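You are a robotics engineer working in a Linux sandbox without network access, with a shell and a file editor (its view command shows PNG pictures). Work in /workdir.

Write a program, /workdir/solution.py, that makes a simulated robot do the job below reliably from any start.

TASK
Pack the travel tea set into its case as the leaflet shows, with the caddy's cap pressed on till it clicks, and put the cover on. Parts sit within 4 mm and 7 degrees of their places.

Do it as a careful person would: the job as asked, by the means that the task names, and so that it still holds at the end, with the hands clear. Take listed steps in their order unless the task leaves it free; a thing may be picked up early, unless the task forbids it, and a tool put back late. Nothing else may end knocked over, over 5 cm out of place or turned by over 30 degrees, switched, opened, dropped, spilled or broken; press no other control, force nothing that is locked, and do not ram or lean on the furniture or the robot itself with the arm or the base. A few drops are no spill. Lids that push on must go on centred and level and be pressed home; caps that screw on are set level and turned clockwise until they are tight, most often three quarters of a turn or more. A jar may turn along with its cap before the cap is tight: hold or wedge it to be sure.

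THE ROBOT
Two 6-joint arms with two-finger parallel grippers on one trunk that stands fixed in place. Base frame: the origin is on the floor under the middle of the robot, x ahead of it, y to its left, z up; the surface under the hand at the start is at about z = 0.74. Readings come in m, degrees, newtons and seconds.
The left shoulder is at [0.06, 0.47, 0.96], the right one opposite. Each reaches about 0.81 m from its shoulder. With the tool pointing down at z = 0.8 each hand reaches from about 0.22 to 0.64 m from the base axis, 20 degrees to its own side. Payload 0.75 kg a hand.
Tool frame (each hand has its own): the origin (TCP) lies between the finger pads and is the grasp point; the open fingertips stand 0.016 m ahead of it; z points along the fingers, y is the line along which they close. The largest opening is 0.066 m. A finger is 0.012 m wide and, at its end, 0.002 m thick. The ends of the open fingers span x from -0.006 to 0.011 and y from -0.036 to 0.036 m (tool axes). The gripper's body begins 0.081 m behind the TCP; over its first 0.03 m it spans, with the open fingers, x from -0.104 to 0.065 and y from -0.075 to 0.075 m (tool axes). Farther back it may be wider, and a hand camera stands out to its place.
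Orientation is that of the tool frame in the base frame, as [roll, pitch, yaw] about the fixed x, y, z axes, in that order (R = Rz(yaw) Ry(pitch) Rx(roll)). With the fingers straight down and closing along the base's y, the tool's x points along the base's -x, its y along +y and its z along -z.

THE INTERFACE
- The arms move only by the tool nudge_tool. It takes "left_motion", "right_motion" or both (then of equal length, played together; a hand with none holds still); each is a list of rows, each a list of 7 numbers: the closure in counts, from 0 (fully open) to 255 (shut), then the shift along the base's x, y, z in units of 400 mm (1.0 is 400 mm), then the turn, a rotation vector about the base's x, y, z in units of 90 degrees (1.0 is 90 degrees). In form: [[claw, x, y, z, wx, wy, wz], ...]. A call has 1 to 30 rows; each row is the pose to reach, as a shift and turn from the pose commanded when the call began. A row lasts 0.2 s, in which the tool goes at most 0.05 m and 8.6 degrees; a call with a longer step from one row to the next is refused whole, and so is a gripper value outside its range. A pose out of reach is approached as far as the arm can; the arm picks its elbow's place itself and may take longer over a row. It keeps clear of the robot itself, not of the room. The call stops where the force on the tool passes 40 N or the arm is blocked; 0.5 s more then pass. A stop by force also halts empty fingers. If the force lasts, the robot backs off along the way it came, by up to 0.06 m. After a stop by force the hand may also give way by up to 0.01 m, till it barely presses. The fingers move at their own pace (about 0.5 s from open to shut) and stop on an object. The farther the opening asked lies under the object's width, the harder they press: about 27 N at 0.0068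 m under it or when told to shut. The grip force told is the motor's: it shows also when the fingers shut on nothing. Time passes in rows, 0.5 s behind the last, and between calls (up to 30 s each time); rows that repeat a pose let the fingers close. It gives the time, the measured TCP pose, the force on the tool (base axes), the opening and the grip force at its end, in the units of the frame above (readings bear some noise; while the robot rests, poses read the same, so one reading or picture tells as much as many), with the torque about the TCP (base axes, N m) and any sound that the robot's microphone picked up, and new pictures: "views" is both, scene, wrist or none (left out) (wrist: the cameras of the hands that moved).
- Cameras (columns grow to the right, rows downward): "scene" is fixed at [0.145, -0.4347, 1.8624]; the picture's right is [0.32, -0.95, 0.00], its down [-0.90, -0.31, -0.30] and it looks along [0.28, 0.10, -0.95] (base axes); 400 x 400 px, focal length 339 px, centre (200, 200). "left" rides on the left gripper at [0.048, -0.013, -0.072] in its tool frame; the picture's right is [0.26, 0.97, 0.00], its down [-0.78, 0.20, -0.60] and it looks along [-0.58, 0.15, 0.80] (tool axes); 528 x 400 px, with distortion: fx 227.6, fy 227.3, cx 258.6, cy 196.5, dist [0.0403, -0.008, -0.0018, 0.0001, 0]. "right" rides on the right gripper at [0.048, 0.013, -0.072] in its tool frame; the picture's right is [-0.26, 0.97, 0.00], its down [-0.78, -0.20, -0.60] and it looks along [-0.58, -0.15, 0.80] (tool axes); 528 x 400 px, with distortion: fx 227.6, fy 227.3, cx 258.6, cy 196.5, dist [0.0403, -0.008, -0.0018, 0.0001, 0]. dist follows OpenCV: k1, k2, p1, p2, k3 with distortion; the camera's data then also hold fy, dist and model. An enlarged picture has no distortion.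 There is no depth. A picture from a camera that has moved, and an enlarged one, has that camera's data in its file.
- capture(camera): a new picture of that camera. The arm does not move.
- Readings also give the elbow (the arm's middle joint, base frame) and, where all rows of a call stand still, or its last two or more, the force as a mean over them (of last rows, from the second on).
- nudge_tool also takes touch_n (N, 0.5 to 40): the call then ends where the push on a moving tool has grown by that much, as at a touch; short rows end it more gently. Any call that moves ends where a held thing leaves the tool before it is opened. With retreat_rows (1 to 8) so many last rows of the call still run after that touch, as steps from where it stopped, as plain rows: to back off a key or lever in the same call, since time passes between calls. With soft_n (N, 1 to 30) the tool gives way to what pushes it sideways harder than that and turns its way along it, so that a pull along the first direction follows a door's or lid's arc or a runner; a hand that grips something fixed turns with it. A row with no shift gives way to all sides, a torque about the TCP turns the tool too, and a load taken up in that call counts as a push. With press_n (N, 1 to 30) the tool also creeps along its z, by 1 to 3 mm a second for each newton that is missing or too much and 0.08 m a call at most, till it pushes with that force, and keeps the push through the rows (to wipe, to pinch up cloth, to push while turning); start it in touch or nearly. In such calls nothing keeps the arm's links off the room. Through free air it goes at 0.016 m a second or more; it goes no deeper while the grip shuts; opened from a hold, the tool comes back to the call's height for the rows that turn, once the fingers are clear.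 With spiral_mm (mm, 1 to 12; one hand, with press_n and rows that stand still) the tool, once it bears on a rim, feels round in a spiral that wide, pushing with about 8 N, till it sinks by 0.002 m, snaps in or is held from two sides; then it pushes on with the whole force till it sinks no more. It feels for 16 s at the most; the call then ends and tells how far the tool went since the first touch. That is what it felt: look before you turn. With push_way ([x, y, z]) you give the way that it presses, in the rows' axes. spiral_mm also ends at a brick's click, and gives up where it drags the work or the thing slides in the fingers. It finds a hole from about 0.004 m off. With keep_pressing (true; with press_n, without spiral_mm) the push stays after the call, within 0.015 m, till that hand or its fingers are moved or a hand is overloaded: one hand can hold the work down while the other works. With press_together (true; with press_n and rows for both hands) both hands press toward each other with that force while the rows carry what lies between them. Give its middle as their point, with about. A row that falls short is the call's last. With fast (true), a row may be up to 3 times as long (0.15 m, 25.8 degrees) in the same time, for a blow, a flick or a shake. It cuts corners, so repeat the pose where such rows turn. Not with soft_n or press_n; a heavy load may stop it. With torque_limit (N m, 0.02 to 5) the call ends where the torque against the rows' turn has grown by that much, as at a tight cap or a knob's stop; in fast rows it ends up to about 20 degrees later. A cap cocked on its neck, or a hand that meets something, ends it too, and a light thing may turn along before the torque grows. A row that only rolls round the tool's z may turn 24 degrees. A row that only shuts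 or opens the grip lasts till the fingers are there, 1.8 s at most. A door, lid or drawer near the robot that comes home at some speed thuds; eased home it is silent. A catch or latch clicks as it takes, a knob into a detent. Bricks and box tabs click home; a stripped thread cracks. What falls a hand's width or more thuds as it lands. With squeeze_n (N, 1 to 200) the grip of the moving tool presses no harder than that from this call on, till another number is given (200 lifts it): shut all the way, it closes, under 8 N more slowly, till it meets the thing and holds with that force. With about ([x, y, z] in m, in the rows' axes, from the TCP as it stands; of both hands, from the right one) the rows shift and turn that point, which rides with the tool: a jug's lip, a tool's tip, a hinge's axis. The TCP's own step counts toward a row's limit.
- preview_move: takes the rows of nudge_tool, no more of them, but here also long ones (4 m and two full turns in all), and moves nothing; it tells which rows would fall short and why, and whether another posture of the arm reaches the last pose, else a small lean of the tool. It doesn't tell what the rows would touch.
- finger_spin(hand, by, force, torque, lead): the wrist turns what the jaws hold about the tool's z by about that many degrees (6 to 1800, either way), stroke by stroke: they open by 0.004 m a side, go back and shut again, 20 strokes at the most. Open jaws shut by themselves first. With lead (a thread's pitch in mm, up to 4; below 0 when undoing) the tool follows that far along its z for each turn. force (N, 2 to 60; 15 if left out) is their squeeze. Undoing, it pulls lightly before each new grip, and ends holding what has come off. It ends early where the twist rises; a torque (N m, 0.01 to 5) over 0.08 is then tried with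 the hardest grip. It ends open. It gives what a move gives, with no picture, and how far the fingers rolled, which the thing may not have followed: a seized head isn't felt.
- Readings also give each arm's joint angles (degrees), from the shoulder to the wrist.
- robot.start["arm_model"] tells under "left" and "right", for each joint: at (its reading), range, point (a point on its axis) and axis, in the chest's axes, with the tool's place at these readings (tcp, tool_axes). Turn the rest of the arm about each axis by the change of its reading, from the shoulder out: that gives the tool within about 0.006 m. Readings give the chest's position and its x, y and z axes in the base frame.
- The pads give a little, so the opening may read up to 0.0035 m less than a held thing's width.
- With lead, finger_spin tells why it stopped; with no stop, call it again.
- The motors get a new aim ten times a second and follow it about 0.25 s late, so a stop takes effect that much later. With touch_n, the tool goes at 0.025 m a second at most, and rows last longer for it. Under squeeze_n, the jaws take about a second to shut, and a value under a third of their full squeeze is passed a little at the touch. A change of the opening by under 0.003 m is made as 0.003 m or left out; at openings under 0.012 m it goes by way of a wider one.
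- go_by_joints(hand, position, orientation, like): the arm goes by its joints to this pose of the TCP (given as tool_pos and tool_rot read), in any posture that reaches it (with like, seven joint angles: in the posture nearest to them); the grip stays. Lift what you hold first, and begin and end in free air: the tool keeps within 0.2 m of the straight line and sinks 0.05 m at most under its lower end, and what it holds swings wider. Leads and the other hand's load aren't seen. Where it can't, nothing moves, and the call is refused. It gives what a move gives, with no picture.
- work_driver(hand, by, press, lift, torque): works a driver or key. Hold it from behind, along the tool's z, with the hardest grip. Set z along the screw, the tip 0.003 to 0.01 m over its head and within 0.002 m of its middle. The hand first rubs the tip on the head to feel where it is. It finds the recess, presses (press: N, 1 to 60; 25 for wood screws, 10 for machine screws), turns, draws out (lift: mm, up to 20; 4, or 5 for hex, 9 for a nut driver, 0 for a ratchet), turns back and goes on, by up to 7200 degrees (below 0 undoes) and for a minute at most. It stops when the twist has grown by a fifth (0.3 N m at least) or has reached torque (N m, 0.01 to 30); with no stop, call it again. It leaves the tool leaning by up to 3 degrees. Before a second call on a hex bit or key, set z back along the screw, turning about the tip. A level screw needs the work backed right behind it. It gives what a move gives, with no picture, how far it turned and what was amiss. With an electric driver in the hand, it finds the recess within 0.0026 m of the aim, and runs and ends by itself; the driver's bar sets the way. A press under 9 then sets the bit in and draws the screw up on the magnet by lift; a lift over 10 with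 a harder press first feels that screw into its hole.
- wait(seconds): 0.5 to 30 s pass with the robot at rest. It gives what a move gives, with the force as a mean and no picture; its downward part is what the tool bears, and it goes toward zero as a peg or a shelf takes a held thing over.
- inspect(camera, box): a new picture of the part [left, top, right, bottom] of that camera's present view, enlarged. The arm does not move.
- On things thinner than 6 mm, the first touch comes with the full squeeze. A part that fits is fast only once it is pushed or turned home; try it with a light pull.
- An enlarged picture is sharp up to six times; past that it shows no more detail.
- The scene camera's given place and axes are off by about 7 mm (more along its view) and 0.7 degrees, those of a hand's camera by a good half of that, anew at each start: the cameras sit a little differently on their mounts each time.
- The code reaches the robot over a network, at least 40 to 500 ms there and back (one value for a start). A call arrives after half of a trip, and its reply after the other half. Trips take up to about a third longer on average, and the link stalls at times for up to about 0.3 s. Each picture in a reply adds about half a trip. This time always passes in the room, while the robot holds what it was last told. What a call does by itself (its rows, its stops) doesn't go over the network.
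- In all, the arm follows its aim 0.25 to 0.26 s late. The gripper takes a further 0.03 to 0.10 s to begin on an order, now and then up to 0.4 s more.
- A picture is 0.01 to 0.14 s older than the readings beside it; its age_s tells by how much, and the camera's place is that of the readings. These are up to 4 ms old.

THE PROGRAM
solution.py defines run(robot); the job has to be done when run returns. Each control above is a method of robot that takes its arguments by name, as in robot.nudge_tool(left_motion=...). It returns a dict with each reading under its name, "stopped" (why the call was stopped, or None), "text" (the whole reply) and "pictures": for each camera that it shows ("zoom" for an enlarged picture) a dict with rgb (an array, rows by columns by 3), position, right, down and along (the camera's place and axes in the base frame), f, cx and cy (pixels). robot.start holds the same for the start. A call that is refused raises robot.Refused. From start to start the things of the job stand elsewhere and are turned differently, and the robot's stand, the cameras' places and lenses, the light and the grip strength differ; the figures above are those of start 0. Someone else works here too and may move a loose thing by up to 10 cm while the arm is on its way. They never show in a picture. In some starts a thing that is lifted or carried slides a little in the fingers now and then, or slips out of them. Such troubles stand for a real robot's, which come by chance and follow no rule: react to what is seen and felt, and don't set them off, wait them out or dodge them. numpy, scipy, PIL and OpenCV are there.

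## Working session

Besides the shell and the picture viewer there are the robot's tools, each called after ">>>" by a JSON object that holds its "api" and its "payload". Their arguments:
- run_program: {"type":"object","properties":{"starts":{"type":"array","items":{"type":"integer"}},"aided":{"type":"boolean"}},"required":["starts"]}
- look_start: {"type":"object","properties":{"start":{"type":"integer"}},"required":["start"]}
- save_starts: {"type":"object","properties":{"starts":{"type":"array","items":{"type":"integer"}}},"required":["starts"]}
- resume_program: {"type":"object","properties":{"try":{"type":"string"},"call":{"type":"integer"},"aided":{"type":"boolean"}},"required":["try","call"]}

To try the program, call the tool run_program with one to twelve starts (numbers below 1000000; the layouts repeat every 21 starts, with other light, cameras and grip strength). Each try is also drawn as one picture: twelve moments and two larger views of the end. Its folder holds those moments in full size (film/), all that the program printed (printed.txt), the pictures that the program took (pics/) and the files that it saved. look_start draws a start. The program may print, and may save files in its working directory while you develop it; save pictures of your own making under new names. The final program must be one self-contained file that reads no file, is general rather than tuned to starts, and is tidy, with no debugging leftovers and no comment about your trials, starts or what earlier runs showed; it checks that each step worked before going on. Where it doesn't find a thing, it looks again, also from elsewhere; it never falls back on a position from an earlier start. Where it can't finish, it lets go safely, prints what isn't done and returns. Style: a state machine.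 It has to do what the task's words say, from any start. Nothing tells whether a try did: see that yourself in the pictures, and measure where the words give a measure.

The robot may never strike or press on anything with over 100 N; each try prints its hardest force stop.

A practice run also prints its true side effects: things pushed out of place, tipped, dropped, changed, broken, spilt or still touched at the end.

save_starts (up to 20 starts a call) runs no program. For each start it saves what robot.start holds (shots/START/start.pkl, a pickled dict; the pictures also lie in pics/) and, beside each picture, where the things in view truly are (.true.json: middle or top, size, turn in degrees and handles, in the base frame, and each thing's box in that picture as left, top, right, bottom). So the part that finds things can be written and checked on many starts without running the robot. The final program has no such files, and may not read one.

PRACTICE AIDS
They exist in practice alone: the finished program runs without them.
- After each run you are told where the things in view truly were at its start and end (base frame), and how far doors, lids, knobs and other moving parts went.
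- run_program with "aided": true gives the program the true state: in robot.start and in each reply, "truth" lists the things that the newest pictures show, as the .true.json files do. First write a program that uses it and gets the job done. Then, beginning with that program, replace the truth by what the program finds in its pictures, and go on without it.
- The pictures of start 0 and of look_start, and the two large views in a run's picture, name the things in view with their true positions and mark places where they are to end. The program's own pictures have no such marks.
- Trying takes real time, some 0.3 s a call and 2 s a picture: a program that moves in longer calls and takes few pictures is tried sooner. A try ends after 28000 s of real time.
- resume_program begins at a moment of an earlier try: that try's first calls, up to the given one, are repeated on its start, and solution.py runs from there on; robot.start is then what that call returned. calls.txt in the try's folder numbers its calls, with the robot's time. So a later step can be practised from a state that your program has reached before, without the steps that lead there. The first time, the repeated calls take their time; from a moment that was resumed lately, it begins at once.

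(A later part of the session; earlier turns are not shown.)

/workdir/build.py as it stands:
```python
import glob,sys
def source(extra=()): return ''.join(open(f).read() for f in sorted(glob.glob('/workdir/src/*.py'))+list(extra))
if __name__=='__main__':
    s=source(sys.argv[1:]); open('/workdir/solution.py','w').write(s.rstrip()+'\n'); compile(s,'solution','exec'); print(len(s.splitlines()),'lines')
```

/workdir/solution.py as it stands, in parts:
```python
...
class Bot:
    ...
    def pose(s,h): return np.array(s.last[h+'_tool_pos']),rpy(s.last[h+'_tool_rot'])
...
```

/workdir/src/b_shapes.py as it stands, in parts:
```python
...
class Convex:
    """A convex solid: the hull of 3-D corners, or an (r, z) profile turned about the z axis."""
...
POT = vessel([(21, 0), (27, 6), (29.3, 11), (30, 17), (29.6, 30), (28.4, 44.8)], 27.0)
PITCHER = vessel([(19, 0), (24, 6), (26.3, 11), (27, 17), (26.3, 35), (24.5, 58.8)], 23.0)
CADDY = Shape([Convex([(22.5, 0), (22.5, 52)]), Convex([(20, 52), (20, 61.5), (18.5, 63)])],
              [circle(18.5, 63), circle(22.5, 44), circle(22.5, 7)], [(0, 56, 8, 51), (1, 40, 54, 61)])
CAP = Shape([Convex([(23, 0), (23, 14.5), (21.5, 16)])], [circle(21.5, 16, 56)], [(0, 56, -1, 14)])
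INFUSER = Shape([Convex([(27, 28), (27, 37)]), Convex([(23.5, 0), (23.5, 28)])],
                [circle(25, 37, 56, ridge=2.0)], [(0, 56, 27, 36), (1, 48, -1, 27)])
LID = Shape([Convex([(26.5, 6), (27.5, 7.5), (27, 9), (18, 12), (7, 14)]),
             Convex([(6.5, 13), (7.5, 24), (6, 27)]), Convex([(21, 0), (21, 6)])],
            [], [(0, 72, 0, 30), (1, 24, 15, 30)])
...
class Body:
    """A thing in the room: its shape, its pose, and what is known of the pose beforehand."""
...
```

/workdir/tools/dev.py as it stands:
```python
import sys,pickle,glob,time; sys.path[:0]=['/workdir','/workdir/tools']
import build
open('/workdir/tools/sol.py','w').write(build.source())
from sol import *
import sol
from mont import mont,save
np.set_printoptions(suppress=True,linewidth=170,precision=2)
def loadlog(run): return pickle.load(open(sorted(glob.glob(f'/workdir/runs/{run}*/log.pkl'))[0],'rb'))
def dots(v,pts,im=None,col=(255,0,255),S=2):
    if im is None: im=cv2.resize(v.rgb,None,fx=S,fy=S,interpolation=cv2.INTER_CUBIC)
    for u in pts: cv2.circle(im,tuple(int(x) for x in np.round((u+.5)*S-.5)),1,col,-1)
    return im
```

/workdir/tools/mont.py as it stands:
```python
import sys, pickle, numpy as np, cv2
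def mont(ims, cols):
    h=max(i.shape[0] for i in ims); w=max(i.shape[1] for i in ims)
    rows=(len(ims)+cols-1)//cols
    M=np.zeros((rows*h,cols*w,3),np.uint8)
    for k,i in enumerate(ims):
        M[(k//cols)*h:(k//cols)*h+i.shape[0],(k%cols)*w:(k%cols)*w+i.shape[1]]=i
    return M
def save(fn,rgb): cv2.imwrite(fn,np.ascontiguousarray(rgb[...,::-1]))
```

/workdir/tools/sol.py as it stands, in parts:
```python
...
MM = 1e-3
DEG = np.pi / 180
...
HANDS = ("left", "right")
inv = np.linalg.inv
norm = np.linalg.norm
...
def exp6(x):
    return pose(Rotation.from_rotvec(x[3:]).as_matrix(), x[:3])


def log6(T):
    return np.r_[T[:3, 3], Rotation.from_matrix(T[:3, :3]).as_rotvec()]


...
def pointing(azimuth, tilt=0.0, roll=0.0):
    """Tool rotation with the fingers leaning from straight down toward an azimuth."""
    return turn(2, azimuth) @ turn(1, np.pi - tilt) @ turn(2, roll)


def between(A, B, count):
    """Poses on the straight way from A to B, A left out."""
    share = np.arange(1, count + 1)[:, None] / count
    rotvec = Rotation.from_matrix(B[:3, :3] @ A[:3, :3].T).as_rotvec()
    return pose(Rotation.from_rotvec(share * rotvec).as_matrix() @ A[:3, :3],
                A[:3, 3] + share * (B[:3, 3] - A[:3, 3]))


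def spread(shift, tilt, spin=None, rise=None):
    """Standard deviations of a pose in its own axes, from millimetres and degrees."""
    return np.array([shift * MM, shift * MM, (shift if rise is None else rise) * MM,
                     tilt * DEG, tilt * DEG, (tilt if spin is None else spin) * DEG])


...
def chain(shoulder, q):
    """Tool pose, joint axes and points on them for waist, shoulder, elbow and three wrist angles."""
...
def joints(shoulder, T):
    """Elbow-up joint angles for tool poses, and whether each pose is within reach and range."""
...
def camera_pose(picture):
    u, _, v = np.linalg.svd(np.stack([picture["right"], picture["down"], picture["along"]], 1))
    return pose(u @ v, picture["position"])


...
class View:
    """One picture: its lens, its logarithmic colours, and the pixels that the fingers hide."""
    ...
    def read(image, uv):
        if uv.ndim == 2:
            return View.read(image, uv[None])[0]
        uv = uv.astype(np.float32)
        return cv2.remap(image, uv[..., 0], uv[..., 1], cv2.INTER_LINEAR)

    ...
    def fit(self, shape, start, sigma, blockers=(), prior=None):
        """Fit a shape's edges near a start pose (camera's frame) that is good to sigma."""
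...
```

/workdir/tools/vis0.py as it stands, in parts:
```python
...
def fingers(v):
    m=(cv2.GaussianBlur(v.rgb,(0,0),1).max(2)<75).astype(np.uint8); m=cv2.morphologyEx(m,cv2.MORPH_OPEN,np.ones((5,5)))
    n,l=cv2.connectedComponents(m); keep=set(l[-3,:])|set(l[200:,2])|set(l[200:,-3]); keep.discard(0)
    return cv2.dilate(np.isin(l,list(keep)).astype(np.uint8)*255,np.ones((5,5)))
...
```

View /workdir/out/m1.png

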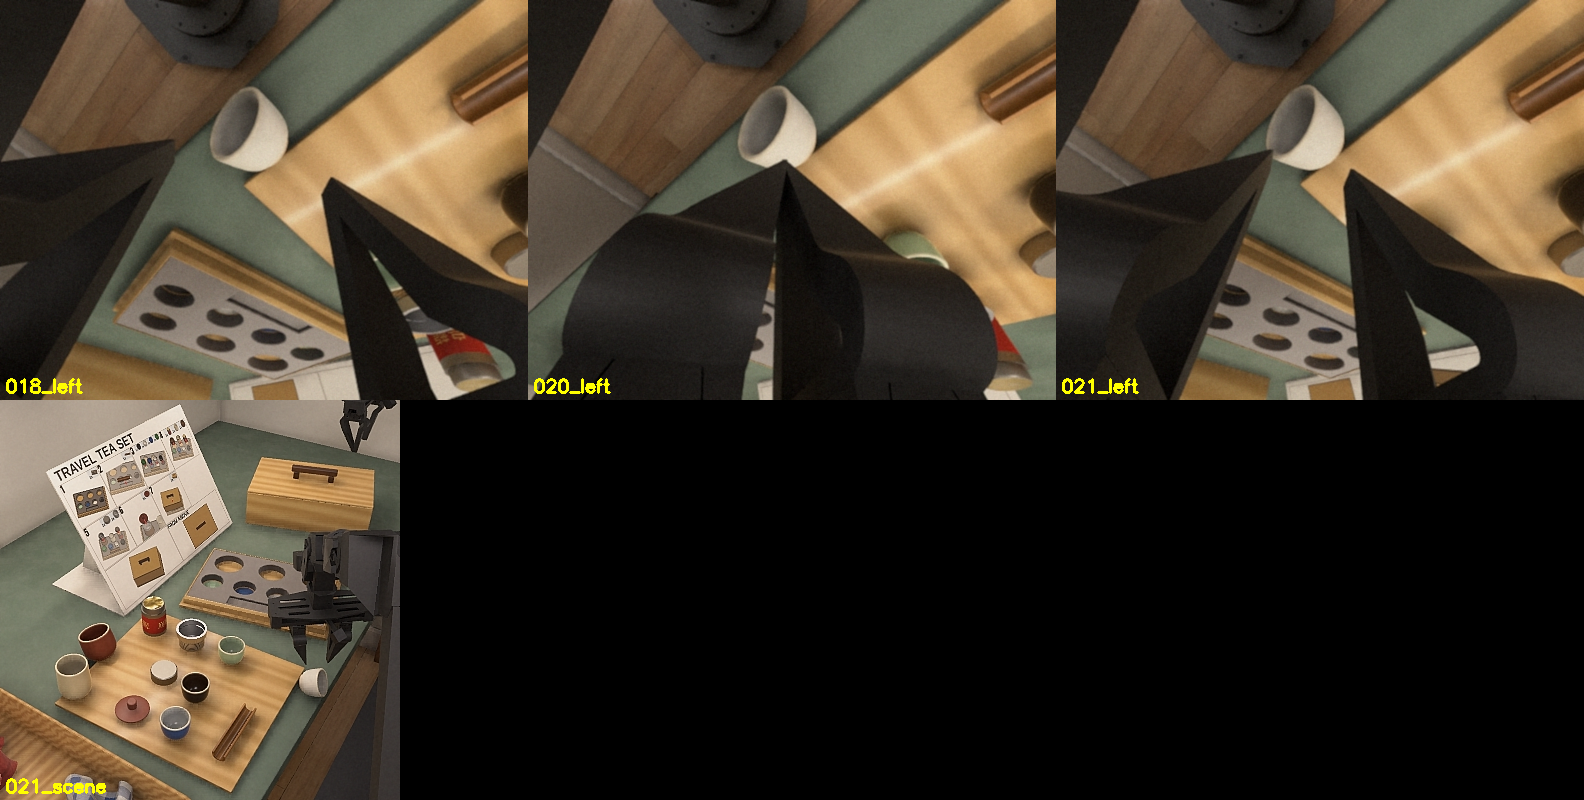

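```bash
cd /workdir
python3 - <<'E'
import re
p='/workdir/src/b_shapes.py'; s=open(p).read()
s=s.replace("(24.5, 58.8)], 23.0)","(24.7, 58.8)], 23.3)")
s=s.replace("Convex([(23.5, 0), (23.5, 28)])","Convex([(21, 0), (23, 2), (23, 28)])")
s=s.replace("Convex([(6.5, 13), (7.5, 24), (6, 27)])","Convex([(7.3, 13), (8, 24.5), (6.3, 27)])")
s=s.replace("[Convex([(22.5, 0), (22.5, 52)]), Convex([(20, 52), (20, 61.5), (18.5, 63)])]","[Convex([(21.5, 0), (22.5, 1), (22.5, 50), (21.5, 51)]), Convex([(20, 51), (20, 61.5), (18.5, 63)])]").replace("(0, 56, 8, 51)","(0, 56, 8, 49)")
open(p,'w').write(s)
E
cat > src/d_map.py <<'E'
# ---------------------------------------------------------------- the map and the arms' calibration

JOINT_DOUBT = np.array([1.5, 0.7, 0.7, 3.5, 2.0, 2.0]) * DEG
MOUNT_DOUBT = spread(3.5, 0.45, rise=6.0)
PLAY_DOUBT = np.array([0.05, 0.07, 0.08, 0.15, 0.15, 0.15]) * DEG
MODEL_DOUBT = spread(0.25, 0.15)


def twists(axes, points, T):
    """How a pose moves, in its own axes, when turned about each of some axes."""
    return np.c_[np.cross(axes, T[:3, 3] - points) @ T[:3, :3], axes @ T[:3, :3]].T


def frame_twists(frame, T):
    """How a pose moves, in its own axes, when shifted along and turned about a frame's axes."""
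    slides = np.r_[T[:3, :3].T @ frame[:3, :3], np.zeros((3, 3))]
    return np.c_[slides, twists(frame[:3, :3].T, frame[:3, 3], T)]


class Shot:
    """A hand camera's picture with the joint readings that go with it."""

    def __init__(self, arm, view, q, width):
        self.arm, self.view, self.q, self.width = arm, view, q, width
        self.play = np.zeros(6)

    @property
    def tool(self):
        return chain(self.arm.shoulder, self.q + self.arm.offset + self.play)[0]

    @property
    def camera(self):
        return self.tool @ self.arm.mount


class Map:
    """Least squares over all sightings: joint offsets, camera mounts and the bodies' poses.

    A body's rest is a pose that it is known to have and the spread of that knowledge.
    A sighting without a body is one of the hand's own fingers.
    """

    def __init__(self, arms):
        self.arms, self.sightings = arms, []

    def add(self, shot, body, fit):
        information = inv(inv(fit.information + 1e-3 * np.eye(6)) + np.diag(MODEL_DOUBT ** 2))
        self.sightings.append((shot, body, fit.T, information))

    def release(self, body):
        """The body has moved: its sightings so far go on serving the calibration only."""
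        past = Body(body.name, body.shape, body.T)
        past.rest, body.rest = body.rest, None
        self.sightings = [(s, past if b is body else b, T, w) for s, b, T, w in self.sightings]

    def forget(self, body):
        self.sightings = [entry for entry in self.sightings if entry[1] is not body]

    def solve(self, rounds=3):
        shots = list(dict.fromkeys(entry[0] for entry in self.sightings))
        bodies = list(dict.fromkeys(entry[1] for entry in self.sightings if entry[1] is not None))
        keys = [(arm, part) for arm in self.arms for part in ("offset", "mount")] + shots + bodies
        slot = {key: np.arange(6 * i, 6 * i + 6) for i, key in enumerate(keys)}
        for _ in range(rounds):
            H, g = np.zeros((6 * len(keys),) * 2), np.zeros(6 * len(keys))
            priors = [(shot, shot.play, PLAY_DOUBT) for shot in shots]
            for arm in self.arms:
                priors += [((arm, "offset"), arm.offset, JOINT_DOUBT),
                           ((arm, "mount"), log6(inv(arm.given_mount) @ arm.mount), MOUNT_DOUBT)]
            for body in bodies:
                T, sigma = body.rest or (body.T, spread(50, 30))
                priors.append((body, log6(inv(T) @ body.T), sigma))
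            for key, error, sigma in priors:
                H[slot[key], slot[key]] += sigma ** -2.0
                g[slot[key]] += error / sigma ** 2
            chains = {shot: chain(shot.arm.shoulder, shot.q + shot.arm.offset + shot.play) for shot in shots}
            for shot, body, seen, information in self.sightings:
                tool, axes, points = chains[shot]
                camera, T = tool @ shot.arm.mount, tool if body is None else body.T
                J, index = [-frame_twists(camera, T)], [slot[shot.arm, "mount"]]
                if body is not None:
                    J += [-twists(axes, points, T)] * 2 + [np.eye(6)]
                    index += [slot[shot.arm, "offset"], slot[shot], slot[body]]
                J, index, error = np.hstack(J), np.concatenate(index), log6(inv(camera @ seen) @ T)
                weight = information / np.sqrt(1 + error @ information @ error / 12)
                H[np.ix_(index, index)] += J.T @ weight @ J
                g[index] += J.T @ weight @ error
            step = -np.linalg.solve(H, g)
            for arm in self.arms:
                arm.offset = arm.offset + step[slot[arm, "offset"]]
                arm.mount = arm.mount @ exp6(step[slot[arm, "mount"]])
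            for shot in shots:
                shot.play = shot.play + step[slot[shot]]
            for body in bodies:
                body.T = body.T @ exp6(step[slot[body]])


E
cat > src/e_arm.py <<'E'
# ---------------------------------------------------------------- moving an arm

OPEN = 0.066
FRICTION = np.array([0.36, 0.75, 0.52, 0.5, 0.12, 0.1]) * DEG


class Arm:
    """One arm. A joint comes to rest at its aim plus a bias, less a friction band against its
    last motion; bias and band are learnt from the readings and made up for in every row."""

    def __init__(self, robot, hand):
        self.robot, self.hand = robot, hand
        start = robot.start
        self.reply = start
        self.shoulder = (np.array(start["chest position"])
                         + np.array(start["arm_model"][hand]["point"][1]) @ np.array(start["chest axes"]))
        self.side = 1 if hand == "left" else -1
        self.given_mount = inv(self.reading) @ camera_pose(start["pictures"][hand])
        self.mount, self.offset = self.given_mount, np.zeros(6)
        self.aim, self.claw = self.q, 0.0
        self.lag = np.stack([np.zeros(6), FRICTION], 1)
        self.lag_doubt = np.array([np.diag([0.7 * DEG, 0.35 * band]) ** 2 for band in FRICTION])
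        self.sounds = ""

    @property
    def reading(self):
        rotation = Rotation.from_euler("xyz", self.reply[self.hand + "_tool_rot"], degrees=True)
        return pose(rotation.as_matrix(), self.reply[self.hand + "_tool_pos"])

    @property
    def q(self):
        return joints(self.shoulder, self.reading)[0]

    @property
    def tool(self):
        """Where the tool truly is."""
        return chain(self.shoulder, self.q + self.offset)[0]

    @property
    def width(self):
        return self.reply[self.hand + "_grip_width"]

    def solve(self, T):
        """True joint angles for true tool poses, and whether the arm can take them."""
        return joints(self.shoulder, T)

    def _send(self, aims, **options):
        """Play joint aims as rows. Returns why the robot stopped short, or None."""
        targets, last = [], chain(self.shoulder, self.aim)[0]
        for T in chain(self.shoulder, aims)[0]:
            step = log6(inv(last) @ T)
            targets += list(between(last, T, int(max(norm(step[:3]) / 0.048, norm(step[3:]) / (8.2 * DEG))) + 1))
            last = T
        while targets:
            batch, targets = np.array(targets[:20]), targets[20:]
            base = chain(self.shoulder, self.aim)[0]
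            rotvec = Rotation.from_matrix(batch[:, :3, :3] @ base[:3, :3].T).as_rotvec(degrees=True)
            rows = np.c_[np.full(len(batch), self.claw), (batch[:, :3, 3] - base[:3, 3]) / 0.4, rotvec / 90]
            extra = {key: value for key, value in options.items() if key != "views" or not targets}
            self.reply = self.robot.nudge_tool(**{self.hand + "_motion": rows.tolist()}, **extra)
            self.aim = joints(self.shoulder, batch[-1])[0]
            if self.reply["stopped"]:
                self.aim = self.q - self.lag[:, 0]
                self.lag_doubt[:, 0, 0] += (0.7 * DEG) ** 2
                return self.reply["stopped"]
        return None

    def follow(self, path, learn=True, **options):
        """Go through true joint angles, one row each."""
        before = self.q
        here, aim, way, aims = before, self.aim, np.zeros(6), []
        for q in np.asarray(path) - self.offset:
            moves = np.abs(q - here) > 0.03 * DEG
            way, here = np.where(moves, np.sign(q - here), way), np.where(moves, q, here)
            aim = np.where(way != 0, here - self.lag[:, 0] + way * self.lag[:, 1], aim)
            aims.append(aim)
        stopped = self._send(np.array(aims + aims[-1:]), **options)
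        self.lag_doubt[:, 0, 0] += (0.05 * DEG + min(0.01 * np.abs(here - before).max(), 0.3 * DEG)) ** 2
        self.lag_doubt[:, 1, 1] += (0.02 * FRICTION) ** 2
        if learn and not stopped:
            for j in np.flatnonzero(way):
                h = np.array([1.0, -way[j]])
                gain = self.lag_doubt[j] @ h / (h @ self.lag_doubt[j] @ h + (0.07 * DEG) ** 2)
                self.lag[j] += gain * ((self.q - self.aim)[j] - h @ self.lag[j])
                self.lag_doubt[j] -= np.outer(gain, h @ self.lag_doubt[j])
            self.lag[:, 1] = np.clip(self.lag[:, 1], 0.2 * FRICTION, 2.5 * FRICTION)
        return stopped

    def straight(self, T, step=0.012, **options):
        """Go along a straight line to a true tool pose."""
        way = log6(inv(self.tool) @ T)
        count = int(max(norm(way[:3]) / step, norm(way[3:]) / (5 * DEG))) + 1
        return self.follow(self.solve(between(self.tool, T, count))[0], **options)

    def settle(self, T, within=0.7 * MM, tries=4):
        """Creep up on a true tool pose. Returns why the robot stopped short, or None."""
        for _ in range(tries):
            miss = log6(inv(self.tool) @ T)
            if norm(miss[:3]) < within and norm(miss[3:]) < 1.0 * DEG:
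                break
            stopped = self.straight(T, step=0.005)
            if stopped:
                return stopped
        return None

    def grip(self, width, **options):
        """Open the fingers to a width, or shut them (width 0)."""
        self.claw = float(np.clip(255 * (1 - width / OPEN), 0, 255))
        return self._send(np.array([self.aim] * 3), **options)

    def look(self):
        """A new picture from this hand's camera."""
        view = View(self.robot.capture(camera=self.hand)["pictures"][self.hand])
        return self.shot(view)

    def shot(self, view):
        q = joints(self.shoulder, view.T @ inv(self.given_mount))[0]
        shot = Shot(self, view, q, self.width)
        view.T = shot.camera
        return shot


E
cat > exp/log.py <<'E'


class Logged:
    def __init__(s, robot):
        s.robot, s.start, s.Refused, s.log, s.tag = robot, robot.start, robot.Refused, [], ""
        s.log.append(dict(name="start", tag="", args={}, out=dict(robot.start)))
    def __getattr__(s, name):
        def call(**k):
            o = getattr(s.robot, name)(**k)
            s.log.append(dict(name=name, tag=s.tag, args=k, out=dict(o)))
            return o
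        return call
    def save(s):
        import pickle
        pickle.dump(s.log, open("log.pkl", "wb"))
E
cat > exp/survey.py <<'E'

SURVEY = {
    "left": [(0.33, 0.25, 1.03, 0, -10), (0.44, 0.26, 1.00, -20, -20), (0.52, 0.30, 0.97, -10, 5),
             (0.44, 0.24, 0.99, 55, -5), (0.50, 0.12, 0.96, -38, 12), (0.35, 0.09, 1.00, -52, -10),
             (0.44, 0.22, 0.98, -115, -5)],
    "right": [(0.33, -0.22, 1.03, 0, -10), (0.42, -0.23, 1.00, 30, -20), (0.34, -0.09, 1.00, 52, -10),
              (0.48, -0.12, 0.96, 40, 12), (0.43, -0.25, 0.98, 115, -5), (0.43, -0.28, 1.01, -50, -5),
              (0.34, -0.54, 1.07, 0, -10), (0.46, -0.58, 1.03, -20, -15)]}
def jpath(arm, T):
    a, b = arm.q + arm.offset, arm.solve(T)[0]
    n = int(np.abs(b - a).max() / (5 * DEG)) + 2
    return a + (b - a) * (0.5 - 0.5 * np.cos(np.pi * np.arange(1, n + 1) / n))[:, None]
def run(robot):
    robot = Logged(robot)
    arms = [Arm(robot, h) for h in HANDS]
    park = lambda a: pose(pointing(0), a.shoulder + [0.27, 0, 0.08])
    R = []
    def go(a, T):
        a.follow(jpath(a, T)); e = [norm((a.tool - T)[:3, 3])]
        for i in range(2): a.straight(T); e.append(norm((a.tool - T)[:3, 3]))
        R.append(e)
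    arms[1].follow(jpath(arms[1], park(arms[1])))
    for a in arms:
        for x, y, z, az, tilt in SURVEY[a.hand]:
            go(a, pose(pointing(az * DEG, tilt * DEG), [x, y, z])); a.look()
        a.follow(jpath(a, park(a)))
    print(np.round(np.median(R, 0) * 1e3, 1), np.round(np.max(R, 0) * 1e3, 1), [np.round(a.lag[:, 1] / DEG, 2) for a in arms])
    robot.save()
E
python3 build.py exp/log.py exp/survey.py; python3 - <<'E'
import sys; sys.path.insert(0,'/workdir')
from solution import *
for h,l in SURVEY.items():
    for x,y,z,az,t in l:
        q,ok=joints(np.array([.06,.47 if h=='left' else -.47,.96]),pose(pointing(az*DEG,t*DEG),[x,y,z])); print(h,ok,np.round(q/DEG))
E
```

```text
689 lines
left True [-36.   3.  92.  -6.  93. -36.]
left True [-28.  30.  60.  -3. 109.  -8.]
left True [-21.  24.  74.   1.  77. -11.]
left True [-29.  18.  80.  -5.  83. -83.]
left True [-39.  35.  58.   0.  75.  -1.]
left True [-53.  33.  54.  -0. 103.  -1.]
left True [-35.  20.  78.   5.  83.  79.]
right True [39.  7. 88.  6. 93. 39.]
right True [ 33.  30.  61.   1. 109.   3.]
right True [ 54.  31.  57.   0. 102.   2.]
right True [40. 31. 65.  0. 72. -0.]
right True [ 33.  15.  85.  -5.  80. -81.]
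right True [25. 12. 84.  5. 85. 74.]
right True [-13.  -7.  97.  -2. 100. -13.]
right True [-16.  22.  67.   1. 106.   4.]
```

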